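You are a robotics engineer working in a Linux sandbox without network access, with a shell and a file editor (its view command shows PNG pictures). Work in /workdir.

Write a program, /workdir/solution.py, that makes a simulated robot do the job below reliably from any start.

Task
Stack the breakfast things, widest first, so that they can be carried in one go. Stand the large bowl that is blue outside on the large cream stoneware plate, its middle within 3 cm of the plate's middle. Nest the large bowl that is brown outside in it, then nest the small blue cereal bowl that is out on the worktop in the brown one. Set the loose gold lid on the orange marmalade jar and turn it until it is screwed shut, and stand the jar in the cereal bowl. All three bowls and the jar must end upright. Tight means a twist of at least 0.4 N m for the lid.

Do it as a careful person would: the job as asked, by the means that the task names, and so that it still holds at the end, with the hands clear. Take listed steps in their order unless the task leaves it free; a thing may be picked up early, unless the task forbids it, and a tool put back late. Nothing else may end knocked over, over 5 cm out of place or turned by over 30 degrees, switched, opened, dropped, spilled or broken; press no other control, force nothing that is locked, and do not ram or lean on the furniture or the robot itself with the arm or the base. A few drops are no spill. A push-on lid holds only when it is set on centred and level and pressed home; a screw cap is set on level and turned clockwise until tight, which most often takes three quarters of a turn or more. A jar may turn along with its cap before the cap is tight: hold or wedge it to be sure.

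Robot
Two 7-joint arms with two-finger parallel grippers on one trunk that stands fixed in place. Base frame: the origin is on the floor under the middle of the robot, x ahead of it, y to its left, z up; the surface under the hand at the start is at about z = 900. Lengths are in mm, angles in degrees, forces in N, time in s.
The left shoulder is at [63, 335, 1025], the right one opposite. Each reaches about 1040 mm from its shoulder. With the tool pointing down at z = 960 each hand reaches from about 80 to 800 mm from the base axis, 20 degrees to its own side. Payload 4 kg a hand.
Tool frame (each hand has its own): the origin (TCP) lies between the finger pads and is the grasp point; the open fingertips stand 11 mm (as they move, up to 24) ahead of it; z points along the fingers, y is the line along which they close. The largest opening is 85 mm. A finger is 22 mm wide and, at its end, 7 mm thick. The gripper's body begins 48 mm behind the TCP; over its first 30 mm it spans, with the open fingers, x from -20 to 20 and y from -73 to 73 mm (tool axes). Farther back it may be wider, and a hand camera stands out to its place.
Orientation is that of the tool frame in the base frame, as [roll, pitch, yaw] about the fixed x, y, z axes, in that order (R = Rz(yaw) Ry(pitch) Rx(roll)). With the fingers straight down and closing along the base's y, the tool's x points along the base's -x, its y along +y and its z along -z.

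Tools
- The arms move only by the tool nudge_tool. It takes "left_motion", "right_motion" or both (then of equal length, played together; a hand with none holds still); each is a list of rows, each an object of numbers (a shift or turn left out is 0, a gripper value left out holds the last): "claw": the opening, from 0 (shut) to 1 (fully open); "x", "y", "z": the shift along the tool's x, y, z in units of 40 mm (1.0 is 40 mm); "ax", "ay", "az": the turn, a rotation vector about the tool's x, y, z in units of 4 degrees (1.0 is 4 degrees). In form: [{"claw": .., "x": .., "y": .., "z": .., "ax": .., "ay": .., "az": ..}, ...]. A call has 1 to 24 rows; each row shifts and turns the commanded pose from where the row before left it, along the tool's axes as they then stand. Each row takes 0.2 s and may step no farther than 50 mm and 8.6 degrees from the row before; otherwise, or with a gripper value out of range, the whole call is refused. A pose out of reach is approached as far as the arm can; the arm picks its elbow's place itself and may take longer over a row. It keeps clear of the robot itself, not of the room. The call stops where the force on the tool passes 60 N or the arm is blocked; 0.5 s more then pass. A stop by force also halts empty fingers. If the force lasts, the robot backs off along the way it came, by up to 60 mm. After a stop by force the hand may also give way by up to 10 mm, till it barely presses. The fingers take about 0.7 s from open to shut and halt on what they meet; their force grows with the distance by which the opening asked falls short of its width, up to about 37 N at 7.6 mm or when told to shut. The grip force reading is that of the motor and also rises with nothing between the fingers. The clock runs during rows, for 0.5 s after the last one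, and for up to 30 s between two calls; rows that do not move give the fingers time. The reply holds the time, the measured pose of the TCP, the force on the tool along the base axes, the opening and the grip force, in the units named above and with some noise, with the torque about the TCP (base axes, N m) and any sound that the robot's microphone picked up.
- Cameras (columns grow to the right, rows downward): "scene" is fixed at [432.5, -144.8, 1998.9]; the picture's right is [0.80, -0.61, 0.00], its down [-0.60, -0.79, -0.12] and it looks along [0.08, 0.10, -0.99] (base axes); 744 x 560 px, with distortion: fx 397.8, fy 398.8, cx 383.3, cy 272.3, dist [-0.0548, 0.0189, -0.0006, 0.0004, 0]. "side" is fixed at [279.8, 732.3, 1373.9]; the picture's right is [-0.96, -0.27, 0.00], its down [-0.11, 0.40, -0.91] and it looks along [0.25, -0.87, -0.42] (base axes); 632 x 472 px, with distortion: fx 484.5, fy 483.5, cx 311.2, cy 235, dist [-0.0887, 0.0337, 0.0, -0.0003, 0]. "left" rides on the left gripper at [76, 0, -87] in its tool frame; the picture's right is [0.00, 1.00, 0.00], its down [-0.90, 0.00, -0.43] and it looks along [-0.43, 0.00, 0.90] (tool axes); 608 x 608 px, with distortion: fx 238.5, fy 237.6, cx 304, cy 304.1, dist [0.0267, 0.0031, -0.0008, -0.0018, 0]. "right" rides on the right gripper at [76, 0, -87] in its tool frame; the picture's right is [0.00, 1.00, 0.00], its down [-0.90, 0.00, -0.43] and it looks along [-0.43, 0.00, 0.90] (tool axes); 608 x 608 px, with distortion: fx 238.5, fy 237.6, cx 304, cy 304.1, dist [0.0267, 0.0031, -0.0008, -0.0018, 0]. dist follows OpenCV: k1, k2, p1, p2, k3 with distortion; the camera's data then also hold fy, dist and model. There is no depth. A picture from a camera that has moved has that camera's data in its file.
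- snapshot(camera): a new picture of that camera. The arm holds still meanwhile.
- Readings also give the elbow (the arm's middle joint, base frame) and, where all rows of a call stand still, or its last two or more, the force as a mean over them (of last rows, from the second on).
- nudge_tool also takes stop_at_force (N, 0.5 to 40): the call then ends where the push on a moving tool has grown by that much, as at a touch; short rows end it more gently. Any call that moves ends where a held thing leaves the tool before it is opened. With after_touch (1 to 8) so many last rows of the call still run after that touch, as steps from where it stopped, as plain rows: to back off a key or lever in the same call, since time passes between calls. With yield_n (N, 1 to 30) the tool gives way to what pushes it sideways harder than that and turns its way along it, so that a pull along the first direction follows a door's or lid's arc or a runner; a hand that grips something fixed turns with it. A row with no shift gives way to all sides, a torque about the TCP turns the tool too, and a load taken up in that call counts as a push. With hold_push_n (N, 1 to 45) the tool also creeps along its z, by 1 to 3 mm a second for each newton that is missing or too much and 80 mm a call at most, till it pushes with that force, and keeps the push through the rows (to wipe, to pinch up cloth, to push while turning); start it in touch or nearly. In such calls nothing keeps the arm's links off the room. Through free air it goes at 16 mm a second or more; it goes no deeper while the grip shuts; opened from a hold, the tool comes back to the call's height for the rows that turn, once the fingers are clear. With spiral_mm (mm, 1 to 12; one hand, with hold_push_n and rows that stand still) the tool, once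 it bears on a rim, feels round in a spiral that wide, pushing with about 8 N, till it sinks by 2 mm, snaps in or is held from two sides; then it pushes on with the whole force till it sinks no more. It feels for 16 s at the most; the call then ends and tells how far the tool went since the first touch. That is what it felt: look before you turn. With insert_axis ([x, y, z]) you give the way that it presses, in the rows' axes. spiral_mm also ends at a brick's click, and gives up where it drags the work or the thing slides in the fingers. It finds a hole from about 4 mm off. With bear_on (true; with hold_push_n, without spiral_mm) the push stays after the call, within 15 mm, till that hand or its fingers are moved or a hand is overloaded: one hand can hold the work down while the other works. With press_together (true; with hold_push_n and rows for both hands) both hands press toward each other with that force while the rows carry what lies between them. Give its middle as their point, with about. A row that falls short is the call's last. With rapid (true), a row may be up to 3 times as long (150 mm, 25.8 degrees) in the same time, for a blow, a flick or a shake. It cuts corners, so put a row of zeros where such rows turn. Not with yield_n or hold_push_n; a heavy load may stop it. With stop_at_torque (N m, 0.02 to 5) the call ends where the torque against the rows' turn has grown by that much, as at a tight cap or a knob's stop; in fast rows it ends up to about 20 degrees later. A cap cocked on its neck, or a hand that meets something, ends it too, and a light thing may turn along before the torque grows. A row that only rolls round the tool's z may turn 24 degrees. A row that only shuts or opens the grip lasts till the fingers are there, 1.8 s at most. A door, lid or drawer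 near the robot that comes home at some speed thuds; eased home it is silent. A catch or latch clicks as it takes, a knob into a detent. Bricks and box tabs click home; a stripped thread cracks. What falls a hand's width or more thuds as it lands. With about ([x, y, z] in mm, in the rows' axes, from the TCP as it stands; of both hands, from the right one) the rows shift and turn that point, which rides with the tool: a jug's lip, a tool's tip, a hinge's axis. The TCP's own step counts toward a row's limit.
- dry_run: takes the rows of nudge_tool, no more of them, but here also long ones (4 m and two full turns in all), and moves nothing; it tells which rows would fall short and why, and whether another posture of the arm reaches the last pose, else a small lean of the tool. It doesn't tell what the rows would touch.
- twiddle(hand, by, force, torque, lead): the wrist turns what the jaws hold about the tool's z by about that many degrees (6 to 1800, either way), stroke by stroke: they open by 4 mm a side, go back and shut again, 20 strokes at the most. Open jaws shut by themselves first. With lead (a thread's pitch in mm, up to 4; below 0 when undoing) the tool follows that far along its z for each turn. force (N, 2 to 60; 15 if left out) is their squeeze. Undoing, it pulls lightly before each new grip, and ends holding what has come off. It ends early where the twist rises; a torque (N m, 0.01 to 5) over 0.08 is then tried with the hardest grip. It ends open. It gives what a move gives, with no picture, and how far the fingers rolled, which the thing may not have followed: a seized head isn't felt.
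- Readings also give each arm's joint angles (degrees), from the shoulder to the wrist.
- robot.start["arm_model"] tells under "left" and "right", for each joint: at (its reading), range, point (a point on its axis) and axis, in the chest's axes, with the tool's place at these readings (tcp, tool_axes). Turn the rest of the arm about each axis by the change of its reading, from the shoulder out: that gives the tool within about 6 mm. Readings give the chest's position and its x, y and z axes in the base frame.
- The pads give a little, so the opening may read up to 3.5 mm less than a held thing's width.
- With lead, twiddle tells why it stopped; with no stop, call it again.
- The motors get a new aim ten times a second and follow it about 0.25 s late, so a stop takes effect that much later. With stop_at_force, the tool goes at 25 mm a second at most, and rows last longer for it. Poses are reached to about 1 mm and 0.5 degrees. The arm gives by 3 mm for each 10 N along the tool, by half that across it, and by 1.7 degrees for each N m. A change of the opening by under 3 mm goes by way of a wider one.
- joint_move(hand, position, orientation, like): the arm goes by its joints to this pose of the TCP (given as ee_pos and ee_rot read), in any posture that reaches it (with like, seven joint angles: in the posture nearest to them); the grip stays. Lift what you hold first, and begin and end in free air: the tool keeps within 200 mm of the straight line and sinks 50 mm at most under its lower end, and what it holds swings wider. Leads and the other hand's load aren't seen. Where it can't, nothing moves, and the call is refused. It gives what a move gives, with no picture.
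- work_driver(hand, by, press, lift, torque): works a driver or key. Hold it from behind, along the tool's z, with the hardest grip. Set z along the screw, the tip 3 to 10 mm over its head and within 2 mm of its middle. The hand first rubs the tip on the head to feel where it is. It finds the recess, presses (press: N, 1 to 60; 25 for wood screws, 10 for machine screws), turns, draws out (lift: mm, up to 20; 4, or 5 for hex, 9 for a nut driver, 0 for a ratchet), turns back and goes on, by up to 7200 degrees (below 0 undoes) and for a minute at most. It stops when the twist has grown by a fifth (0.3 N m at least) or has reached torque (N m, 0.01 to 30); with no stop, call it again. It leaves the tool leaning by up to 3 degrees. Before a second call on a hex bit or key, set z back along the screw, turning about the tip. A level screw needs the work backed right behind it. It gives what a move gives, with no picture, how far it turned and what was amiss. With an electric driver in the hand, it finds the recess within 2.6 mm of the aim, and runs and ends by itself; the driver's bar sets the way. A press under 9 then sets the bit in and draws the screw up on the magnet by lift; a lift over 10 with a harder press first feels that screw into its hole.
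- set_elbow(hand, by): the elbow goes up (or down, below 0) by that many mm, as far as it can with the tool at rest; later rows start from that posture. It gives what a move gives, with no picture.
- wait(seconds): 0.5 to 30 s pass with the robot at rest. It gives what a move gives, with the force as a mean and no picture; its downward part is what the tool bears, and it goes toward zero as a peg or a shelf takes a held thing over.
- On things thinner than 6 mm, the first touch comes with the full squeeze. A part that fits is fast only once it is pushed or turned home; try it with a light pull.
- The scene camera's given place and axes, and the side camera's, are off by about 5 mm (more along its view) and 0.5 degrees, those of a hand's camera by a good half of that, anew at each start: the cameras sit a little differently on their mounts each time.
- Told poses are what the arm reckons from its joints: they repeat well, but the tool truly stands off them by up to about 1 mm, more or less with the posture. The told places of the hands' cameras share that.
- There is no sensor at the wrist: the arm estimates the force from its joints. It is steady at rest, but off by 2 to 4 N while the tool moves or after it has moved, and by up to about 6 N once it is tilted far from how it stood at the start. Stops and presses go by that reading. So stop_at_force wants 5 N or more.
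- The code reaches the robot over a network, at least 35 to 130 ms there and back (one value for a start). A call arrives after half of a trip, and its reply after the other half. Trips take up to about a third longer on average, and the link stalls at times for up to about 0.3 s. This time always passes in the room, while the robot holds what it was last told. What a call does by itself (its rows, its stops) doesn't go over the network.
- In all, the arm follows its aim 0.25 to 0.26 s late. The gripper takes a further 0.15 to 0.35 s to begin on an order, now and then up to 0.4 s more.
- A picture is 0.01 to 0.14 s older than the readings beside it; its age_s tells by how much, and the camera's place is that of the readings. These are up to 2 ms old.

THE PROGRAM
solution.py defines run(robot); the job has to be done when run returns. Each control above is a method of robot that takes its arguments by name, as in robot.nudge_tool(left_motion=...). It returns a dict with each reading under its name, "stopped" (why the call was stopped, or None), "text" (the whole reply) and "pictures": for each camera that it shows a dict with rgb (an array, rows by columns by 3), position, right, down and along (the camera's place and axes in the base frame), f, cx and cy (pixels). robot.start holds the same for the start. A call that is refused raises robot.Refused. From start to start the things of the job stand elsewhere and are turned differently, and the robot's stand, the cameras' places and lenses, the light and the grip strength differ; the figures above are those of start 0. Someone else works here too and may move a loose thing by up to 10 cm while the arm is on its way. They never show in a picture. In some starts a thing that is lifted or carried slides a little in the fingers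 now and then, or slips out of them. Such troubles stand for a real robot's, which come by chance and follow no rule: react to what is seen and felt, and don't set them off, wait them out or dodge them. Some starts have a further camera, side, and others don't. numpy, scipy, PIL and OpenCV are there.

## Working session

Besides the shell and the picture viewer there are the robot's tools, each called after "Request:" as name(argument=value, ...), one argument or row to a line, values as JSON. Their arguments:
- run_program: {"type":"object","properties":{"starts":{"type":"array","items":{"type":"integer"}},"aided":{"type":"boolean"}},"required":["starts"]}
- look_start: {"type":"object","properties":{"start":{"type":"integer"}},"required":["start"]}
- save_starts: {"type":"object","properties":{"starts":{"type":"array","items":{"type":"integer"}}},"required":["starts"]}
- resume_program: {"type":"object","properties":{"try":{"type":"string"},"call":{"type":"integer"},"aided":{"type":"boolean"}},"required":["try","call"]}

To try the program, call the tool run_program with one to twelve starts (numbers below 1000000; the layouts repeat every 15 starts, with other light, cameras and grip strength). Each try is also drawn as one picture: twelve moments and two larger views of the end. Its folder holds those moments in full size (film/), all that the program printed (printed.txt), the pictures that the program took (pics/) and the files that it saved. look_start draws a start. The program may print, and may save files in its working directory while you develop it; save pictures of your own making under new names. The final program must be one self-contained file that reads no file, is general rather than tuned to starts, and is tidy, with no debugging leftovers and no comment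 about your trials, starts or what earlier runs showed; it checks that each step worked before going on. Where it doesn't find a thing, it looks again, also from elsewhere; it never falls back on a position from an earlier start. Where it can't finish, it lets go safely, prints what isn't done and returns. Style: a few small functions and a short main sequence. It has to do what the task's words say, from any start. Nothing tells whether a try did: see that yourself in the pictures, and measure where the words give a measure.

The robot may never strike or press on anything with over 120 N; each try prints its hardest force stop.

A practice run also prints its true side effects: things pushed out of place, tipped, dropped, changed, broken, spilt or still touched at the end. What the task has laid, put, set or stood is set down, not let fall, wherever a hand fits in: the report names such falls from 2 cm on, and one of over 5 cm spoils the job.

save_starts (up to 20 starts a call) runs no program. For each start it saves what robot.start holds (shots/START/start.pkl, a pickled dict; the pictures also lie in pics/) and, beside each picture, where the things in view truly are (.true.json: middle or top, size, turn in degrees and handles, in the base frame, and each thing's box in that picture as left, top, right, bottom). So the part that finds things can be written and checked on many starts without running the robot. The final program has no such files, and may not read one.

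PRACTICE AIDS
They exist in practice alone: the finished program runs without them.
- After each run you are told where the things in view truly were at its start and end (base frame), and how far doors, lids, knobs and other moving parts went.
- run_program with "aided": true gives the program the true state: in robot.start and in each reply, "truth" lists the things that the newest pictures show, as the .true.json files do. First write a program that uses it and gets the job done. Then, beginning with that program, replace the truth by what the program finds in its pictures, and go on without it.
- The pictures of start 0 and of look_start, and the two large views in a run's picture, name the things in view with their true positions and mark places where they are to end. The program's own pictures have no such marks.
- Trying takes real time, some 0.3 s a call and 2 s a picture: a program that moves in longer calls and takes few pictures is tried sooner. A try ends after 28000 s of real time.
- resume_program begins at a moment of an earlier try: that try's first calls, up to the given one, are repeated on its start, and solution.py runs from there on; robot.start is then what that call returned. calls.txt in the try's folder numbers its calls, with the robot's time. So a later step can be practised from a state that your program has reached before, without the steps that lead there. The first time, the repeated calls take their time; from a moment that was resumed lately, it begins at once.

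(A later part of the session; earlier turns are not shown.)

```bash
cd /workdir && ls -la . dev runs && cat dev/p1_vision.py
```

```text
.:
total 76
drwxr-xr-x  8 agent agent  4096 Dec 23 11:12 .
drwxr-xr-x 22 root  root   4096 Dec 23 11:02 ..
drwxr-xr-x  2 agent agent  4096 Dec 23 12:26 dev
drwxr-xr-x  2 agent agent  4096 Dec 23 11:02 pics
drwxr-xr-x 19 agent agent  4096 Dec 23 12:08 runs
drwxr-xr-x 22 agent agent  4096 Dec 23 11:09 shots
-rw-r--r--  1 agent agent 41331 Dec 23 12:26 solution.py
drwxr-xr-x  3 agent agent  4096 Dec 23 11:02 start0
drwxr-xr-x  2 agent agent  4096 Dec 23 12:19 tmp

dev:
total 152
drwxr-xr-x 2 agent agent  4096 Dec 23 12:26 .
drwxr-xr-x 8 agent agent  4096 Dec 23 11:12 ..
-rwxr-xr-x 1 agent agent   247 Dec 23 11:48 build.sh
-rw-r--r-- 1 agent agent  4115 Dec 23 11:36 core0.py
-rw-r--r-- 1 agent agent  1820 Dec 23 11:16 e1.py
-rw-r--r-- 1 agent agent  1742 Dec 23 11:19 e2.py
-rw-r--r-- 1 agent agent  4099 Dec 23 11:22 e3.py
-rw-r--r-- 1 agent agent  4127 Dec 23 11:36 e4.py
-rw-r--r-- 1 agent agent  1368 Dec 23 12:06 e5.py
-rw-r--r-- 1 agent agent  2456 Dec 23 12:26 fake.py
-rw-r--r-- 1 agent agent  1206 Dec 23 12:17 held.py
-rw-r--r-- 1 agent agent   599 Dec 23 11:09 mont.py
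-rw-r--r-- 1 agent agent  1592 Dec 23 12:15 ov.py
-rw-r--r-- 1 agent agent 12291 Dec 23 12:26 p1_vision.py
-rw-r--r-- 1 agent agent 20143 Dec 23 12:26 p2_old.py
-rw-r--r-- 1 agent agent 25986 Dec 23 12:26 p2_task.py
-rw-r--r-- 1 agent agent  3054 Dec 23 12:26 p3_debug.py
-rwxr-xr-x 1 agent agent   224 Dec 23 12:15 pr.sh
-rwxr-xr-x 1 agent agent   241 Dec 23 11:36 show.sh
-rw-r--r-- 1 agent agent  1198 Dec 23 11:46 tv.py
-rw-r--r-- 1 agent agent  1717 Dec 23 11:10 util.py
-rw-r--r-- 1 agent agent  3359 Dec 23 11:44 v0.py

runs:
total 76
drwxr-xr-x 19 agent agent 4096 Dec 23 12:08 .
drwxr-xr-x  8 agent agent 4096 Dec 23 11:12 ..
drwxr-xr-x  4 agent agent 4096 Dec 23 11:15 002_start0
drwxr-xr-x  4 agent agent 4096 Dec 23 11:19 003_start0
drwxr-xr-x  4 agent agent 4096 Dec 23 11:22 004_start0
drwxr-xr-x  4 agent agent 4096 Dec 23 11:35 005_start0
drwxr-xr-x  4 agent agent 4096 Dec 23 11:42 006_start0
drwxr-xr-x  4 agent agent 4096 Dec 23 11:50 007_start1
drwxr-xr-x  4 agent agent 4096 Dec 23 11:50 007_start2
drwxr-xr-x  4 agent agent 4096 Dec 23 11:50 007_start3
drwxr-xr-x  4 agent agent 4096 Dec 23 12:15 008_start1
drwxr-xr-x  4 agent agent 4096 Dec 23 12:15 008_start2
drwxr-xr-x  4 agent agent 4096 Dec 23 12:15 008_start3
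drwxr-xr-x  4 agent agent 4096 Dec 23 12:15 009_start1
drwxr-xr-x  4 agent agent 4096 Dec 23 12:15 009_start2
drwxr-xr-x  4 agent agent 4096 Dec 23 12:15 009_start3
drwxr-xr-x  4 agent agent 4096 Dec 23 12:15 009_start4
drwxr-xr-x  4 agent agent 4096 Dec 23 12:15 009_start5
drwxr-xr-x  4 agent agent 4096 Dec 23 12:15 009_start6
"""Stack plate, three bowls and the closed marmalade jar.

Lengths are in mm and angles in degrees, in the base frame.
A thing's place is [x, y, z, tilt x, tilt y]: the middle of its top circle and its tilt as a
rotation vector. A hand's pose is [x, y, z, lean x, lean y, heading]: the TCP, the lean from
straight down as a rotation vector, and the bearing of the side that carries the camera.
"""
from collections import namedtuple
from contextlib import suppress

import cv2
import numpy as np
from scipy.optimize import least_squares
from scipy.spatial.transform import Rotation

WORKTOP = 900.0
UP = np.array([0.0, 0.0, 1.0])
LEVEL = 1 - UP

# edge: radius of the outline that shows in the cue; depth: how far that outline reaches down
# (below 0: it is a bore); wall: the colour outside.
Shape = namedtuple('Shape', 'radius height cue edge depth wall')
SHAPES = {
    'plate': Shape(140, 24, 'white', 139.6, 0, None),
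    'blue bowl': Shape(110, 100, 'white', 108.5, 0, 'blue'),
    'brown bowl': Shape(105, 100, 'white', 103.5, 0, 'brown'),
    'cereal bowl': Shape(75, 68, 'white', 73.5, 0, 'blue'),
    'jar': Shape(36, 103, 'orange', 23.8, -17, None),
    'lid': Shape(31, 14, 'gold', 29.4, 13, None),
    'closed jar': Shape(36, 107, 'gold', 29.4, 13, None),
}
HEADSPACE = 35  # from the jar's mouth down to the marmalade
CLOSE, WIDE = (12, 8, 4, 3), (24, 16, 10, 8, 6, 4, 3)  # pixels searched for edges, round by round


class Trouble(Exception):
    """A step did not go as planned."""


# ---------------------------------------------------------------- geometry

def unit(v):
    return v / (np.linalg.norm(v, axis=-1, keepdims=True) + 1e-9)


def ramp(v, zero, one):
    return np.clip((v - zero) / (one - zero), 0, 1)


def way(bearing):
    a = np.radians(bearing)
    return np.stack([np.cos(a), np.sin(a), 0 * a], -1)


def bearing_of(v):
    return np.degrees(np.arctan2(v[1], v[0]))


def apart(a, b):
    return float(np.hypot(a[0] - b[0], a[1] - b[1]))


def tilt(place):
    return Rotation.from_rotvec([place[3], place[4], 0], degrees=True)


def frame(pose):
    return tilt(pose) * Rotation.from_euler('xz', [180, pose[5]], degrees=True)


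def place_of(point, axis):
    slant = np.degrees(np.arctan2(np.hypot(*axis[:2]), axis[2]))
    return np.r_[point, slant * unit(np.array([-axis[1], axis[0]]))]


def pose_of(point, rotation, near_heading):
    place = place_of(point, rotation.apply(-UP))
    heading = bearing_of((tilt(place).inv() * rotation).apply([1, 0, 0]))
    return np.r_[place, near_heading + (heading - near_heading + 180) % 360 - 180]


def moved(place, pivot, turn, shift):
    """The place after a turn about a pivot and a shift."""
    return place_of(pivot + shift + turn.apply(place[:3] - pivot), (turn * tilt(place)).apply(UP))


def leaning(point, heading, lean=0, toward=0):
    """The pose at a point with the wrist leaning toward a bearing."""
    return np.r_[point, lean * way(toward + 90)[:2], heading]


def shifted(pose, by):
    return np.r_[pose[:3] + by, pose[3:]]


def drawn_back(pose, by):
    return shifted(pose, frame(pose).apply(-by * UP))


def fingertips(opening):
    """How far the fingertips stand ahead of the TCP: they swing on an arc."""
    return np.sqrt(57.5 ** 2 - (opening / 2 - 5.5) ** 2) - 33


# ---------------------------------------------------------------- pictures

def disc(radius):
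    return cv2.getStructuringElement(cv2.MORPH_ELLIPSE, (2 * int(radius) + 1,) * 2)


class View:
    """One picture: its camera and its colour cues."""

    def __init__(self, picture):
        self.picture = picture
        self.eye = np.array(picture['position'], float)
        self.axes = np.array([picture['right'], picture['down'], picture['along']], float)
        light = np.log(cv2.GaussianBlur(picture['rgb'].astype(np.float32), (0, 0), 0.7) + 8)
        pale = light[light.min(2) >= np.percentile(light.min(2), 60)]
        light -= np.median(pale - pale[:, 1:2], 0)
        red, yellow = light[..., 0] - light[..., 1], light[..., 1] - light[..., 2]
        self.cues = {
            'white': light.min(2),
            'dark': -light.max(2),
            'gold': ramp(yellow, 0.1, 0.55) * ramp(red - 0.35 * yellow, 0.22, 0.08),
            'orange': ramp(red, 0.2, 0.55) * ramp(yellow - 0.4 * red, 0, 0.25),
            'blue': ramp(-red - yellow, 0.3, 0.7),
            'brown': ramp(red, 0.1, 0.25) * ramp(yellow, 0.05, 0.2),
        }
        bright = ramp(light[..., 0] - np.percentile(light[..., 0], 70), -0.2, 0.1)
        self.cues['marmalade'] = ramp(self.cues['orange'], 0, 0.5) * bright

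    def project(self, points):
        x, y, z = np.moveaxis((points - self.eye) @ self.axes.T, -1, 0)
        z = np.maximum(z, 0.3 * np.hypot(x, y) + 1e-6)
        x, y, p = x / z, y / z, self.picture
        k1, k2, p1, p2, k3 = p.get('dist', np.zeros(5))
        r = x * x + y * y
        gain = 1 + r * (k1 + r * (k2 + r * k3))
        u = x * gain + 2 * p1 * x * y + p2 * (r + 2 * x * x)
        v = y * gain + p1 * (r + 2 * y * y) + 2 * p2 * x * y
        return np.stack([p['f'] * u + p['cx'], p.get('fy', p['f']) * v + p['cy']], -1)

    def sample(self, cue, pixels):
        """The cue at a grid of pixels; NaN where nothing is seen."""
        return cv2.remap(self.cues[cue], pixels.astype(np.float32), None, cv2.INTER_LINEAR,
                         borderMode=cv2.BORDER_CONSTANT, borderValue=np.nan)

    def hide(self, points):
        """Leave out what lies behind the hull of these points."""
        mask = np.zeros(self.cues['white'].shape, np.uint8)
        cv2.fillConvexPoly(mask, cv2.convexHull(self.project(points).astype(np.int32)), 1)
        mask = cv2.dilate(mask, np.ones((7, 7))) > 0
        for cue in self.cues.values():
            cue[mask] = np.nan

    def hide_gripper(self, pose, opening):
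        y, z = opening / 2, fingertips(opening)
        parts = ((11, [(y, z), (y + 8, z), (y, z - 40), (y + 16, z - 25)]),
                 (12, [(y + 10, z - 40), (y + 31, z - 45), (74, -72), (40, -72)]),
                 (20, [(y + 2, z - 40), (y + 14, z - 40), (25, -78), (5, -78)]),
                 (32, [(0, -62), (38, -62), (38, -80), (0, -80)]))
        for side in (-1, 1):
            for half, profile in parts:
                corners = [(x, side * b, c) for x in (-half, half) for b, c in profile]
                self.hide(pose[:3] + frame(pose).apply(corners))


def fit_outline(view, cue, outline, guess, doubt, reaches):
    """Fit outline(values) -> (points, tangents) to edges where the cue rises toward the inside.

    Gives the values, the share of the outline that is in view and the share of that on edges.
    """
    values = guess = np.array(guess, float)
    for reach in reaches:
        points, tangents = outline(values)
        pixels = view.project(points)
        inward = unit(view.project(points + tangents) - pixels)[:, ::-1] * [1, -1]
        steps = np.arange(-reach - 1, reach + 1.1, 0.5)
        profile = view.sample(cue, pixels[:, None] + steps[:, None] * inward[:, None])
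        rise, steps = profile[:, 2:] - profile[:, :-2], steps[1:-1]
        seen = np.isfinite(rise[:, np.abs(steps) <= 3]).all(1)
        rise = np.maximum(np.nan_to_num(rise), 0)
        dip = profile - np.fmin.accumulate(profile[:, ::-1], 1)[:, ::-1]
        doubtful = 0.5 * (steps / reach) ** 2 + np.nan_to_num(dip[:, 2:]) / 0.4
        best = np.argmax(np.tanh(rise / 0.3) * np.exp(-doubtful), 1)
        weight = rise ** 2 * (np.abs(steps - steps[best, None]) <= 1)
        edges = pixels + (weight @ steps / (weight.sum(1) + 1e-12))[:, None] * inward
        found = seen & (weight.max(1) > 0.04 ** 2)

        def misses(v):
            return ((view.project(outline(v)[0]) - edges) * inward).sum(1)[found]

        values = least_squares(lambda v: np.r_[misses(v) * 3 / reach, (v - guess) / doubt],
                               values, loss='cauchy').x
    return values, seen.mean(), (np.abs(misses(values)) < 2).sum() / max(seen.sum(), 1)


def mount_error(view, pose, opening):
    """How far a hand's camera is off its told place, from the outline of the finger pads."""
    lines = [(np.array([7, opening / 2, 0]), np.array([-6, opening / 2, 0]), 8),
             (np.array([-11, opening / 2, -7]), np.array([-11, opening / 2, -34]), 14)]
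    points = np.vstack([np.linspace(a, b, n) * [1, side, 1] + fingertips(opening) * UP
                        for side in (-1, 1) for a, b, n in lines])
    tangents = np.vstack([np.tile(side * unit(b - a), (n, 1))
                          for side in (-1, 1) for a, b, n in lines])
    tool = frame(pose)
    error, _, match = fit_outline(
        view, 'dark', lambda e: (pose[:3] + tool.apply(points - e), tool.apply(tangents)),
        np.zeros(3), 4, (14, 8, 4, 2))
    return error if match > 0.8 else None


def measure(view, name, guesses, doubt, placed=np.asarray, reaches=CLOSE):
    """A thing's place, as placed(values) fitted from the best guess; None if it is not seen."""
    shape, outward = SHAPES[name], way(np.arange(0, 360, 3))
    along = way(np.arange(0, 360, 3) + 90)

    def outline(values):
        place = placed(values)
        axes = tilt(place).as_matrix().T
        points = place[:3] + shape.edge * outward @ axes
        facing = ((view.eye - points) * (outward @ axes)).sum(1)
        lower = (facing * shape.depth > 0)[:, None]
        return points - lower * abs(shape.depth) * axes[2], along @ axes

    fits = (fit_outline(view, shape.cue, outline, guess, doubt, reaches) for guess in guesses)
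    values, seen, match = max(fits, key=lambda fit: fit[2] + 0.3 * fit[1])
    return placed(values) if seen > 0.2 and match > 0.65 else None


def likeness(view, shape, grid, cell):
    """For each point of a level grid: how much of the outline round it is matched, and seen."""
    cue = view.sample(shape.cue, view.project(grid))
    slope = np.gradient(cv2.GaussianBlur(cue, (5, 5), 1.1))[::-1]
    strength = np.sqrt(slope[0] ** 2 + slope[1] ** 2 + 0.04 ** 2)
    span = np.arange(-(shape.edge // cell) - 2, shape.edge // cell + 3) * cell
    x, y = np.meshgrid(span, span)
    ring = ramp(np.abs(np.hypot(x, y) - shape.edge), 1.5 * cell, 0)
    ring /= ring.sum()
    matched = sum(cv2.filter2D(np.nan_to_num(s / strength), -1, -ring * along / shape.edge)
                  for s, along in zip(slope, (x, y)))
    return matched, cv2.filter2D(np.isfinite(strength).astype(np.float32), -1, ring)


def filling(view, grid, cell):
    """Like likeness, for the jar: its glass hardly shows, so go by the patch of marmalade."""
    cue = view.sample('marmalade', view.project(grid - HEADSPACE * UP))
    seen = np.isfinite(cue).astype(np.float32)

    def mean(values, radius):
        patch = disc(radius / cell)
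        return cv2.filter2D(np.nan_to_num(values), -1, patch / patch.sum())

    return 1.4 * (mean(cue, 30) - mean(cue, 66)), mean(seen, 30)


def wall_colour(view, shape, grid):
    """For each point of a level grid: whether a bowl's wall there has the colour, and is seen."""
    toward = unit((view.eye - grid) * LEVEL)
    wall = grid + 0.93 * shape.radius * toward - 0.22 * shape.height * UP
    colour = view.sample(shape.wall, view.project(wall))
    seen = np.isfinite(colour) & ((unit(view.eye - wall) * toward).sum(-1) > 0.45)
    return np.where(seen, colour, 0), seen


def search(views, name, middle, spread, cell=3.0):
    """The likeliest place of an upright thing whose top is level with middle, and its score."""
    shape = SHAPES[name]
    x, y = np.meshgrid(*(np.arange(-s - shape.radius, s + shape.radius, cell) for s in spread))
    grid = middle[:3] + np.stack([x, y, 0 * x], -1)
    matched, seen = zip(*(filling(view, grid, cell) if name == 'jar'
                          else likeness(view, shape, grid, cell) for view in views))
    slack = np.ones((5, 5) if len(views) > 1 else (1, 1))
    score = sum(0.7 * cv2.dilate(m, slack) + 0.3 * m for m in matched) / (sum(seen) + 0.2)
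    if shape.wall:
        coloured, seen = zip(*(wall_colour(view, shape, grid) for view in views))
        score *= 0.3 + 0.7 * (sum(coloured) + 0.12) / (sum(seen) + 0.2)
    score[(np.abs(x) > spread[0]) | (np.abs(y) > spread[1])] = 0
    best = np.unravel_index(np.argmax(score), score.shape)
    return np.r_[grid[best], 0, 0], score[best]
```

```bash
cd /workdir && cat dev/p2_task.py
```

```text
# ---------------------------------------------------------------- hands

class Hand:
    """One arm with its gripper and camera."""

    OPEN = 85
    WRIST = 309.5  # from the TCP back to the wrist
    NEAR, FAR = 285, 720  # how near to the shoulder the wrist may come, and how far it reaches
    OVERHEAD = WORKTOP + 210  # an empty hand clears everything at this height

    def __init__(self, robot, side):
        self.robot, self.side = robot, side
        self.sign = 1 if side == 'left' else -1
        self.shoulder = np.array([63, 335 * self.sign, 1025])
        joints = robot.start[side + '_joint angles']
        self.pose = leaning(np.zeros(3), -self.sign * (joints[0] - joints[2] + joints[6]))
        self.mount = None
        self.taken_from = None
        self.read(robot.start)

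    def read(self, reply):
        rotation = Rotation.from_euler('xyz', reply[self.side + '_ee_rot'], degrees=True)
        self.pose = pose_of(reply[self.side + '_ee_pos'], rotation, self.pose[5])
        self.opening = reply[self.side + '_opening']
        self.twist = reply[self.side + '_torque'][2]
        return reply

    def view(self, reply=None):
        reply = reply or self.robot.snapshot(camera=self.side)
        view = View(reply['pictures'][self.side])
        if self.mount is None and self.opening > 80:
            self.mount = mount_error(view, self.pose, self.opening)
        if self.mount is not None:
            view.eye += frame(self.pose).apply(self.mount)
        view.hide_gripper(self.pose, self.opening)
        return view

    def play(self, rows, **options):
        """Run rows; gives why they were stopped, or None."""
        try:
            reply = self.robot.nudge_tool(**{self.side + '_motion': rows}, **options)
        except self.robot.Refused as refusal:
            raise Trouble(f'a move was refused ({refusal})') from None
        return self.read(reply)['stopped']

    def rows_to(self, goal, shares):
        poses = [self.pose + (goal - self.pose) * share for share in shares]
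        steps = [np.r_[frame(a).inv().apply(b[:3] - a[:3]) / 40,
                       (frame(a).inv() * frame(b)).as_rotvec(degrees=True) / 4]
                 for a, b in zip(poses, poses[1:])]
        return [dict(zip(('x', 'y', 'z', 'ax', 'ay', 'az'), step.tolist())) for step in steps]

    def move(self, goal, speed=240, opening=None):
        """Go straight to a pose through free air, starting and ending softly."""
        change = goal - self.pose
        count = np.pi / 2 * max(np.linalg.norm(change[:3]) / (0.2 * speed),
                                np.linalg.norm(change[3:]) / (0.034 * speed), 1)
        legs = int(np.ceil(count / 24))
        shares = (1 - np.cos(np.linspace(0, np.pi, int(np.ceil(count / legs)) + 1))) / 2
        for leg in range(legs - 1, -1, -1):
            rows = self.rows_to(goal - change * leg / legs, shares)
            if opening is not None:
                rows[0]['claw'] = opening / self.OPEN
            stopped = self.play(rows)
            if stopped or np.abs(goal - change * leg / legs - self.pose).max() > 8:
                raise Trouble(f'the {self.side} hand did not get there ({stopped or "fell short"})')

    def feel(self, goal, force):
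        """Creep toward a pose until something is touched; gives the distance that is left."""
        count = np.clip(np.linalg.norm((goal - self.pose)[:3]) // 4.5, 1, 23)
        self.play(self.rows_to(goal, np.linspace(0, 1, int(count) + 2)), stop_at_force=force)
        return np.linalg.norm((goal - self.pose)[:3])

    def reach_round(self, goal, name):
        """Creep to a pose with the open fingers on both sides of a thing."""
        if all(self.feel(goal, 8) > 3.5 for _ in range(2)):
            raise Trouble(f'the fingers met something at the {name}')

    def grip(self, opening):
        self.play([{'claw': min(opening / self.OPEN, 1)}])

    def arm(self, pose):
        """From the shoulder to the wrist."""
        return drawn_back(pose, self.WRIST)[:3] - self.shoulder

    def raised(self, pose, height):
        """The pose lifted to at least this height, and drawn in as far as the reach demands."""
        pose = shifted(pose, max(height - pose[2], 0) * UP)
        arm = self.arm(pose)
        excess = np.hypot(*arm[:2]) - np.sqrt(max(self.FAR ** 2 - arm[2] ** 2, 0))
        return shifted(pose, -max(excess, 0) * unit(arm * LEVEL))

    def travel(self, goal, opening=None):
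        """Go to a pose over the top of everything on the worktop."""
        if apart(self.pose, goal) > 20 or np.abs(goal - self.pose)[3:].max() > 10:
            if self.pose[2] < self.OVERHEAD - 5:
                self.move(self.raised(self.pose, self.OVERHEAD))
            self.move(self.raised(goal, self.OVERHEAD), opening=opening)
        if opening is not None or np.abs(goal - self.pose).max() > 3:
            self.move(goal, 100, opening)

    def stand_by(self, ahead=360, aside=370):
        point = [ahead, aside * self.sign, WORKTOP + 320]
        self.travel(leaning(point, 65 * self.sign, 13, 155 * self.sign))


# ---------------------------------------------------------------- the things on the worktop

class Scene:
    """The robot, and where the things of the job were last seen."""

    def __init__(self, robot):
        self.robot = robot
        self.hands = [Hand(robot, 'left'), Hand(robot, 'right')]
        self.places = {}
        self.lost = set(SHAPES)
        views = [hand.view(robot.start) for hand in self.hands]
        views.append(View(robot.start['pictures']['scene']))
        for name in SHAPES:
            if name != 'closed jar':
                self.spot(views, name, [0])

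    def spot(self, views, name, levels):
        """Search for a thing that stands this much above the worktop, round its last place."""
        middle, spread = (600, 0), (380, 640)
        if name in self.places:
            middle, spread = self.places[name][:2], (400, 400)
        tops = (np.r_[middle, WORKTOP + SHAPES[name].height + level] for level in levels)
        place, score = max((search(views, name, top, spread) for top in tops),
                           key=lambda found: found[1])
        if score > 0.4:
            self.places[name] = place
            self.lost.discard(name)

    def place(self, name):
        """Where a thing is. A lost one is looked for afresh, from several places if need be."""
        for ahead, aside in ((360, 370), (480, 220), (300, 480)):
            if name in self.lost:
                for hand in self.hands:
                    hand.stand_by(ahead, aside)
                views = [hand.view() for hand in self.hands]
                views.append(View(self.robot.snapshot(camera='scene')['pictures']['scene']))
                self.spot(views, name, range(0, 100, 16))
        if name in self.lost:
            raise Trouble(f'the {name} is nowhere to be seen')
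        return self.places[name]

    def hand_for(self, point):
        """The hand on that side; the other one makes room."""
        hand, other = sorted(self.hands, key=lambda hand: apart(hand.shoulder, point))
        if other.pose[1] * other.sign < 350:
            other.stand_by()
        return hand

    def recheck(self, view, name, spread=130, settled=False):
        """Measure a thing near its last place in a close picture; False if it is not there."""
        last = self.places[name]
        doubt = [10, 10, 4, 3, 3] if SHAPES[name].wall else [10, 10, 2, 0.5, 0.5]
        if settled:
            doubt[2:] = 0.3, 0.2, 0.2
        guess, score = search([view], name, last, (spread, spread), 2.0)
        place = measure(view, name, [last, guess], doubt)
        if place is None and SHAPES[name].wall and not settled:
            tipped = [np.r_[at[:3], 14 * way(bearing)[:2]]
                      for at in (last, guess) for bearing in range(0, 360, 60)]
            place = measure(view, name, tipped, [15, 15, 10, 8, 8], reaches=WIDE)
        if place is None and name == 'jar' and score > 0.4 and apart(guess, last) > 8:
            place = guess
        if place is not None:
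            self.places[name] = place
        return place is not None

    def inspect(self, hand, name, spread=130):
        """Measure a thing from where the empty hand is, or else from higher up."""
        if not self.recheck(hand.view(), name, spread):
            hand.move(hand.raised(hand.pose, hand.pose[2] + 110))
            if not self.recheck(hand.view(), name):
                raise Trouble(f'the {name} is not where it was')

    def gap(self, point, ignore):
        """How far a point is from the nearest known thing."""
        return min((apart(point, place) - SHAPES[name].radius
                    for name, place in self.places.items() if name not in ignore), default=np.inf)

    def hurdle(self, name, end):
        """The highest known top that a thing passes over on its straight way to the end."""
        line = np.linspace(self.places[name][:2], end[:2], 40)
        tops = [place[2] for other, place in self.places.items() if other != name
                and np.hypot(*(line - place[:2]).T).min() - SHAPES[other].radius
                < SHAPES[name].radius + 20]
        return max(tops, default=WORKTOP)


# ---------------------------------------------------------------- picking up

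# lean: of the wrist; out, above: the TCP from the middle of the thing's top; opening: before the
# grip; width: the openings that mean a hold; hover: how far back the hand stops to look.
Grip = namedtuple('Grip', 'lean out above opening width hover')
GRIPS = {
    'blue bowl': Grip(22, 105, -22, 46, (2, 30), 77),
    'brown bowl': Grip(22, 100, -22, 46, (2, 30), 77),
    'cereal bowl': Grip(22, 72, -10, 46, (2, 30), 62),
    'jar': Grip(25, 5, 2, 85, (48, 76), 62),
    'lid': Grip(0, 0, 7, 85, (56, 65), 45),
    'closed jar': Grip(25, 5, -1, 85, (56, 76), 55),
}


def grasp_pose(hand, name, place, bearing):
    """Bowls are pinched by the rim on the given side; jar and lid are taken across the middle."""
    grip = GRIPS[name]
    heading = bearing - hand.sign * (180 if 'jar' in name else 90)
    point = place[:3] + tilt(place).apply(grip.out * way(bearing) + grip.above * UP)
    for lean in range(grip.lean, grip.lean + 30, 2):
        pose = leaning(point, heading, lean, bearing) + np.r_[0, 0, 0, place[3:], 0]
        if np.linalg.norm(hand.arm(drawn_back(pose, grip.hover))) < hand.FAR:
            break
    return pose


def free_bearing(scene, hand, name, attempt):
    """The side to take a thing from: toward the robot, in reach and clear of its neighbours."""
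    place, reach = scene.places[name], SHAPES[name].radius + 35
    liked = 155 + (0, 20, -20)[attempt % 3]
    sides = (90, -90) if 'jar' in name else (0, 180) if name == 'lid' else (0,)
    ignore = ['plate'] + [other for other, at in scene.places.items() if apart(at, place) < 30]

    def cost(bearing):
        fingers = place[:3] + reach * way(hand.sign * bearing + np.array(sides))
        gap = min(scene.gap(finger, ignore) for finger in fingers)
        arm = np.linalg.norm(hand.arm(grasp_pose(hand, name, place, hand.sign * bearing)))
        return abs(bearing - liked) + 3 * max(35 - gap, hand.NEAR - arm, arm - hand.FAR, 0)

    return hand.sign * min(range(105, 230, 5), key=cost)


def approach(scene, hand, name, attempt):
    """Hover by a thing and measure it, following it if it is moved; gives the pose to grasp it."""
    grip = GRIPS[name]
    for _ in range(6):
        aim, bearing = scene.places[name], free_bearing(scene, hand, name, attempt)
        hand.travel(drawn_back(grasp_pose(hand, name, aim, bearing), grip.hover), grip.opening)
        scene.inspect(hand, name)
        if np.abs(aim - scene.places[name]).max() < 8:
            return grasp_pose(hand, name, scene.places[name], bearing)
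    raise Trouble(f'no steady sight of the {name}')


def pick_up(scene, hand, name, pose):
    place = scene.places[name]
    hand.move(drawn_back(pose, fingertips(hand.opening) + 8 - GRIPS[name].above), 100)
    hand.reach_round(pose, name)
    hand.grip(0)
    hand.taken_from = place
    check_hold(hand, name)


def check_hold(hand, name):
    least, most = GRIPS[name].width
    if not least < hand.opening < most:
        hand.taken_from = None
        raise Trouble(f'the {name} is not in the fingers')


# ---------------------------------------------------------------- carrying and setting down

def ridden(place, before, after):
    """Where a held thing is once the hand has gone from one pose to another."""
    return moved(place, before[:3], frame(after) * frame(before).inv(), (after - before)[:3])


def pose_to_bring(hand, place, goal):
    """The pose of the hand that takes a held thing from its place to the goal."""
    turn = tilt(goal) * tilt(place).inv()
    point = goal[:3] + turn.apply(hand.pose[:3] - place[:3])
    return pose_of(point, turn * frame(hand.pose), hand.pose[5])


def carry(scene, hand, name, pose, speed=150):
    before = hand.pose
    try:
        hand.move(hand.raised(pose, 0), speed)
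    finally:
        scene.places[name] = ridden(scene.places[name], before, hand.pose)
    check_hold(hand, name)


def look_at_load(scene, hand, name):
    """Measure how a thing has slid or sagged in the fingers; gives the picture of all else."""
    view, shape, last, tool = hand.view(), SHAPES[name], scene.places[name], frame(hand.pose)
    pivot, guesses, doubt = last[:3], [np.r_[0, 0, z, 0, 0, 0] for z in (0, 10)], [5, 2, 5, 1, 2, 1]
    if shape.wall:
        pivot = last[:3] + shape.edge * tilt(last).apply(
            unit(tilt(last).inv().apply(hand.pose[:3] - last[:3]) * LEVEL))
        middle, rim = tool.inv().apply([last[:3], pivot] - hand.pose[:3])[:, 1]
        inner_pad = np.sign(middle) * (hand.opening / 2 - 1)
        guesses = [[0, inner_pad - rim, 0, np.sign(middle) * sag, 0, 0] for sag in range(-12, 37, 6)]
        doubt = [1, 0.4, 2, 4, 2, 4]

    def slid(values):
        shift, turn = tool.apply(values.reshape(2, 3))
        return moved(last, pivot, Rotation.from_rotvec(turn, degrees=True), shift)

    place = measure(view, name, guesses, doubt, slid, WIDE)
    if place is None and shape.wall:
        raise Trouble(f'the {name} does not sit well in the fingers')
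    place = scene.places[name] = last if place is None else place
    ring = (shape.radius + 2) * way(np.arange(0, 360, 6))
    view.hide(place[:3] + tilt(place).apply(np.vstack([ring, 0.85 * ring - shape.height / 2 * UP])))
    return view


def lift(scene, hand, name, goal):
    """Raise a held thing until it clears all that is on its way, with room for it to sag."""
    height = scene.hurdle(name, goal) + SHAPES[name].height + (50 if SHAPES[name].wall else 30)
    start = scene.places[name]
    carry(scene, hand, name, pose_to_bring(hand, start, np.r_[start[:3] + 20 * UP, goal[3:]]), 80)
    for _ in range(3):
        look_at_load(scene, hand, name)
        if scene.places[name][2] > height - 6:
            return
        carry(scene, hand, name, shifted(hand.pose, (height - scene.places[name][2]) * UP), 110)
    raise Trouble(f'the {name} keeps sliding in the fingers')


def bring_over(scene, hand, name, goal):
    place = scene.places[name]
    carry(scene, hand, name, pose_to_bring(hand, place, np.r_[goal[:2], place[2], goal[3:]]))


def lower(scene, hand, name, goal):
    """Set a held thing down at the goal by touch; gives how far above the goal it has stayed."""
    if apart(scene.places[name], goal) > 5:
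        bring_over(scene, hand, name, goal)
    carry(scene, hand, name, pose_to_bring(hand, scene.places[name], shifted(goal, 28 * UP)), 100)
    look_at_load(scene, hand, name)
    carry(scene, hand, name, pose_to_bring(hand, scene.places[name], shifted(goal, 18 * UP)), 60)
    before, beyond = hand.pose, shifted(hand.pose, -30 * UP)
    if hand.feel(beyond, 6) > 15:
        hand.feel(beyond, 9)
    scene.places[name] = ridden(scene.places[name], before, hand.pose)
    return scene.places[name][2] - goal[2]


def let_go(hand, name):
    hand.grip(hand.opening + 11 if SHAPES[name].wall else hand.OPEN)
    hand.taken_from = None
    hand.move(hand.raised(drawn_back(hand.pose, GRIPS[name].hover + 10), 0), 80)


def put_back(scene, hand, name):
    """After trouble: set a held thing down where it came from, or failing that where it is."""
    try:
        height = scene.hurdle(name, hand.taken_from) + SHAPES[name].height + 50
        if apart(scene.places[name], hand.taken_from) > 30:
            carry(scene, hand, name, shifted(hand.pose, (height - scene.places[name][2]) * UP), 100)
            bring_over(scene, hand, name, hand.taken_from)
    finally:
        if hand.taken_from is not None:
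            drop = scene.places[name][2] - SHAPES[name].height - WORKTOP + 3
            floor = shifted(hand.pose, -drop * UP)
            hand.feel(floor, 8)
            hand.feel(floor, 10)
            let_go(hand, name)


def persist(scene, step, name):
    """Run a step on a thing; after trouble, free the hands, find the thing anew and try again."""
    for attempt in range(6):
        try:
            return step(scene, name, attempt)
        except Trouble as trouble:
            print(f'{name}: {trouble}')
        for hand in scene.hands:
            with suppress(Trouble):
                if hand.taken_from is not None:
                    put_back(scene, hand, name)
                elif hand.pose[2] < hand.OVERHEAD - 5:
                    let_go(hand, name)
        scene.lost.add(name)
    raise Trouble(f'gave up on the {name}')


# ---------------------------------------------------------------- stacking

# rise: of the thing's top over that of its base; play: how far off the middle it may end.
# A nested bowl is let go tipped (tip) and shifted (back) away from the fingers, which have no
# room between the walls.
Seat = namedtuple('Seat', 'base rise play tip back')
SEATS = {
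    'blue bowl': Seat('plate', 84, 15, 0, 0),
    'brown bowl': Seat('blue bowl', 24, 15, 14, 2),
    'cereal bowl': Seat('brown bowl', -22, 15, 12, 8),
    'lid': Seat('jar', 6, 6, 0, 0),
    'closed jar': Seat('cereal bowl', 50, 15, 0, 0),
}


def release_place(scene, hand, name):
    seat = SEATS[name]
    away = unit((scene.places[name] - hand.pose[:5])[:3] * LEVEL)
    middle = scene.places[seat.base][:3] + seat.rise * UP + seat.back * away
    return np.r_[middle, seat.tip * np.cross(UP, away)[:2]]


def misfit(scene, name):
    """How far a thing is off the middle of its seat, off its height and off upright."""
    seat, place = SEATS[name], scene.places[name]
    base = scene.places[seat.base]
    return apart(place, base), abs(place[2] - base[2] - seat.rise), np.hypot(*place[3:])


def is_seated(scene, name, limits):
    return bool(np.all(np.less(misfit(scene, name), limits)))


def sight_base(scene, hand, name):
    """Look past the held thing at what it is to stand in."""
    base = SEATS[name].base
    if not scene.recheck(look_at_load(scene, hand, name), base, settled=True):
        scene.lost.add(base)
        raise Trouble(f'the {base} is not where it was')


def press_level(scene, hand, name):
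    """Push the high side of a nested bowl's rim down with the fingertips."""
    place, radius = scene.places[name], SHAPES[name].radius - 2
    high = -unit(tilt(place).apply(UP) * LEVEL)
    start = place[:3] + tilt(place).apply(radius * high)
    start, end = (leaning(rim + fingertips(0) * UP, hand.pose[5])
                  for rim in (start, place[:3] + radius * high))
    lookout = hand.pose
    hand.move(shifted(start, 30 * UP), opening=0)
    hand.move(shifted(start, 6 * UP), 80)
    if hand.feel(end, 8) > 4:
        hand.feel(end, 10)
    hand.move(shifted(hand.pose, 30 * UP), 80)
    hand.move(lookout)


def stack(scene, name, attempt):
    """Stand a thing upright in the middle of its base."""
    seat = SEATS[name]
    scene.place(seat.base)
    hand = scene.hand_for(scene.place(name))
    pose = approach(scene, hand, name, attempt)
    nearly = (35, 25, 45) if seat.tip else (seat.play, 10, 5)
    if not is_seated(scene, name, nearly):
        pick_up(scene, hand, name, pose)
        lift(scene, hand, name, release_place(scene, hand, name))
        bring_over(scene, hand, name, release_place(scene, hand, name))
        sight_base(scene, hand, name)
        if lower(scene, hand, name, release_place(scene, hand, name)) < -9:
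            print(f'{name}: no touch was felt')
        let_go(hand, name)
        scene.inspect(hand, name, 30)
    for _ in range(4):
        if seat.tip and is_seated(scene, name, nearly) and misfit(scene, name)[2] > 3.5:
            press_level(scene, hand, name)
            scene.inspect(hand, name, 30)
    if not is_seated(scene, name, (seat.play + 2 * attempt, 10, 5 + attempt)):
        raise Trouble('it stands askew')


# ---------------------------------------------------------------- closing the jar

def work_spot(scene):
    """A place for the jar where a large bowl stood, with room round it for both hands."""
    middle = min(scene.vacated, key=lambda place: apart(place, scene.place('lid')))
    liked = middle[:3] + [45, 10 * np.sign(middle[1]), 0]
    spots = [middle[:3] + out * way(bearing) for out in (0, 25, 50) for bearing in range(0, 360, 20)]
    spot = min(spots, key=lambda s: apart(s, liked) + 3 * max(100 - scene.gap(s, ['jar']), 0))
    return np.r_[spot[:2], WORKTOP + SHAPES['jar'].height, 0, 0]


def bring_forward(scene, name, attempt):
    """Move the jar to where both hands can get at it."""
    scene.place(name)
    spot = work_spot(scene)
    hand = scene.hand_for(spot)
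    pick_up(scene, hand, name, approach(scene, hand, name, attempt))
    lift(scene, hand, name, spot)
    lower(scene, hand, name, spot)
    let_go(hand, name)
    scene.inspect(hand, name, 30)
    scene.places[name][2:] = spot[2:]


def camera_over(place, heading):
    """The upright pose with the camera straight above a place."""
    return leaning(np.r_[place[:2], Hand.OVERHEAD] - 76 * way(heading), heading)


def set_lid_on(scene, name, attempt):
    """Put the lid on the jar's neck, rubbing it round if it catches on the rim."""
    scene.place(name)
    hand = scene.hand_for(scene.place('jar'))
    pick_up(scene, hand, name, approach(scene, hand, name, attempt))
    lift(scene, hand, name, release_place(scene, hand, name))
    carry(scene, hand, name, camera_over(scene.places['jar'], 25 * hand.sign + 45))
    sight_base(scene, hand, name)
    if lower(scene, hand, name, release_place(scene, hand, name)) > 2.5:
        circle = 2.5 / 40 * way(np.arange(0, 721, 40))
        steps = np.diff(circle, axis=0, prepend=0, append=0).tolist()
        hand.play([{'x': x, 'y': y} for x, y, _ in steps], hold_push_n=5)
    let_go(hand, name)
    scene.places[name] = release_place(scene, hand, name)
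    scene.inspect(hand, name, 30)
    if not is_seated(scene, name, (SEATS[name].play, 3.5, 4)):
        raise Trouble('it sits askew on the jar')


def steady_jar(scene, holder, watcher, name):
    """Take the jar round its body from the side, while the other hand watches from above."""
    heading = 25 * watcher.sign

    def hold():
        point = np.r_[scene.places[name][:2], WORKTOP + 48] - 4 * way(heading)
        return leaning(point, heading, 76, heading + 180)

    watcher.travel(camera_over(scene.places[name], -70 * watcher.sign), watcher.OPEN)
    scene.inspect(watcher, name)
    holder.travel(leaning([300, 50 * holder.sign, WORKTOP + 300], heading), holder.OPEN)
    holder.move(shifted(drawn_back(hold(), 70), 160 * UP))
    holder.move(drawn_back(hold(), 70), 100)
    scene.inspect(watcher, name)
    holder.move(drawn_back(hold(), 55), 100)
    holder.reach_round(hold(), name)
    holder.grip(0)
    check_hold(holder, name)


def release_jar(holder):
    if holder.pose[2] < holder.OVERHEAD:
        holder.grip(holder.OPEN)
        holder.move(drawn_back(holder.pose, 75), 100)
        holder.move(holder.raised(holder.pose, holder.OVERHEAD + 30))
    holder.stand_by()


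def turn_lid(scene, hand, name):
    """Screw the lid down in quarter turns until it is tight."""
    start = 25 * hand.sign + 45
    hand.move(leaning(scene.places[name][:3] + 100 * UP, start))
    hand.move(leaning(scene.places[name][:3] + 40 * UP, start), 100)
    scene.inspect(hand, name, 20)
    hand.reach_round(leaning(scene.places[name][:3] + 6 * UP, start), name)
    for _ in range(8):
        hand.grip(0)
        check_hold(hand, 'lid')
        if hand.play([{'az': 1.5, 'z': 0.05 / 40}] * 15, stop_at_torque=0.6):
            break
        hand.grip(hand.opening + 12)
        hand.play([{'az': (hand.pose[5] - start) / 20}] * 5)
    for _ in range(8):
        hand.play([{'az': 0.25}, {}, {}])
        dbg('PROOF', hand.pose[5], scene.robot.last['left_torque'], scene.robot.last['right_torque'])
        if hand.twist > 1.0:
            break


def screw_shut(scene, name, attempt):
    hand = scene.hand_for(scene.place(name))
    holder, = (other for other in scene.hands if other is not hand)
    try:
        steady_jar(scene, holder, hand, name)
        turn_lid(scene, hand, name)
    finally:
        hand.grip(hand.OPEN)
        hand.move(hand.raised(hand.pose, hand.OVERHEAD))
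        release_jar(holder)


def close_jar(scene):
    persist(scene, bring_forward, 'jar')
    persist(scene, set_lid_on, 'lid')
    scene.places['closed jar'] = scene.places.pop('lid')
    del scene.places['jar']
    scene.lost.discard('closed jar')
    persist(scene, screw_shut, 'closed jar')


def run(robot):
    scene = Scene(robot)
    try:
        scene.vacated = [scene.place('blue bowl'), scene.place('brown bowl')]
        for name in ('blue bowl', 'brown bowl', 'cereal bowl'):
            persist(scene, stack, name)
        close_jar(scene)
        persist(scene, stack, 'closed jar')
    except Trouble as trouble:
        print('Not done:', trouble)
    for hand in scene.hands:
        with suppress(Trouble):
            hand.stand_by()
```

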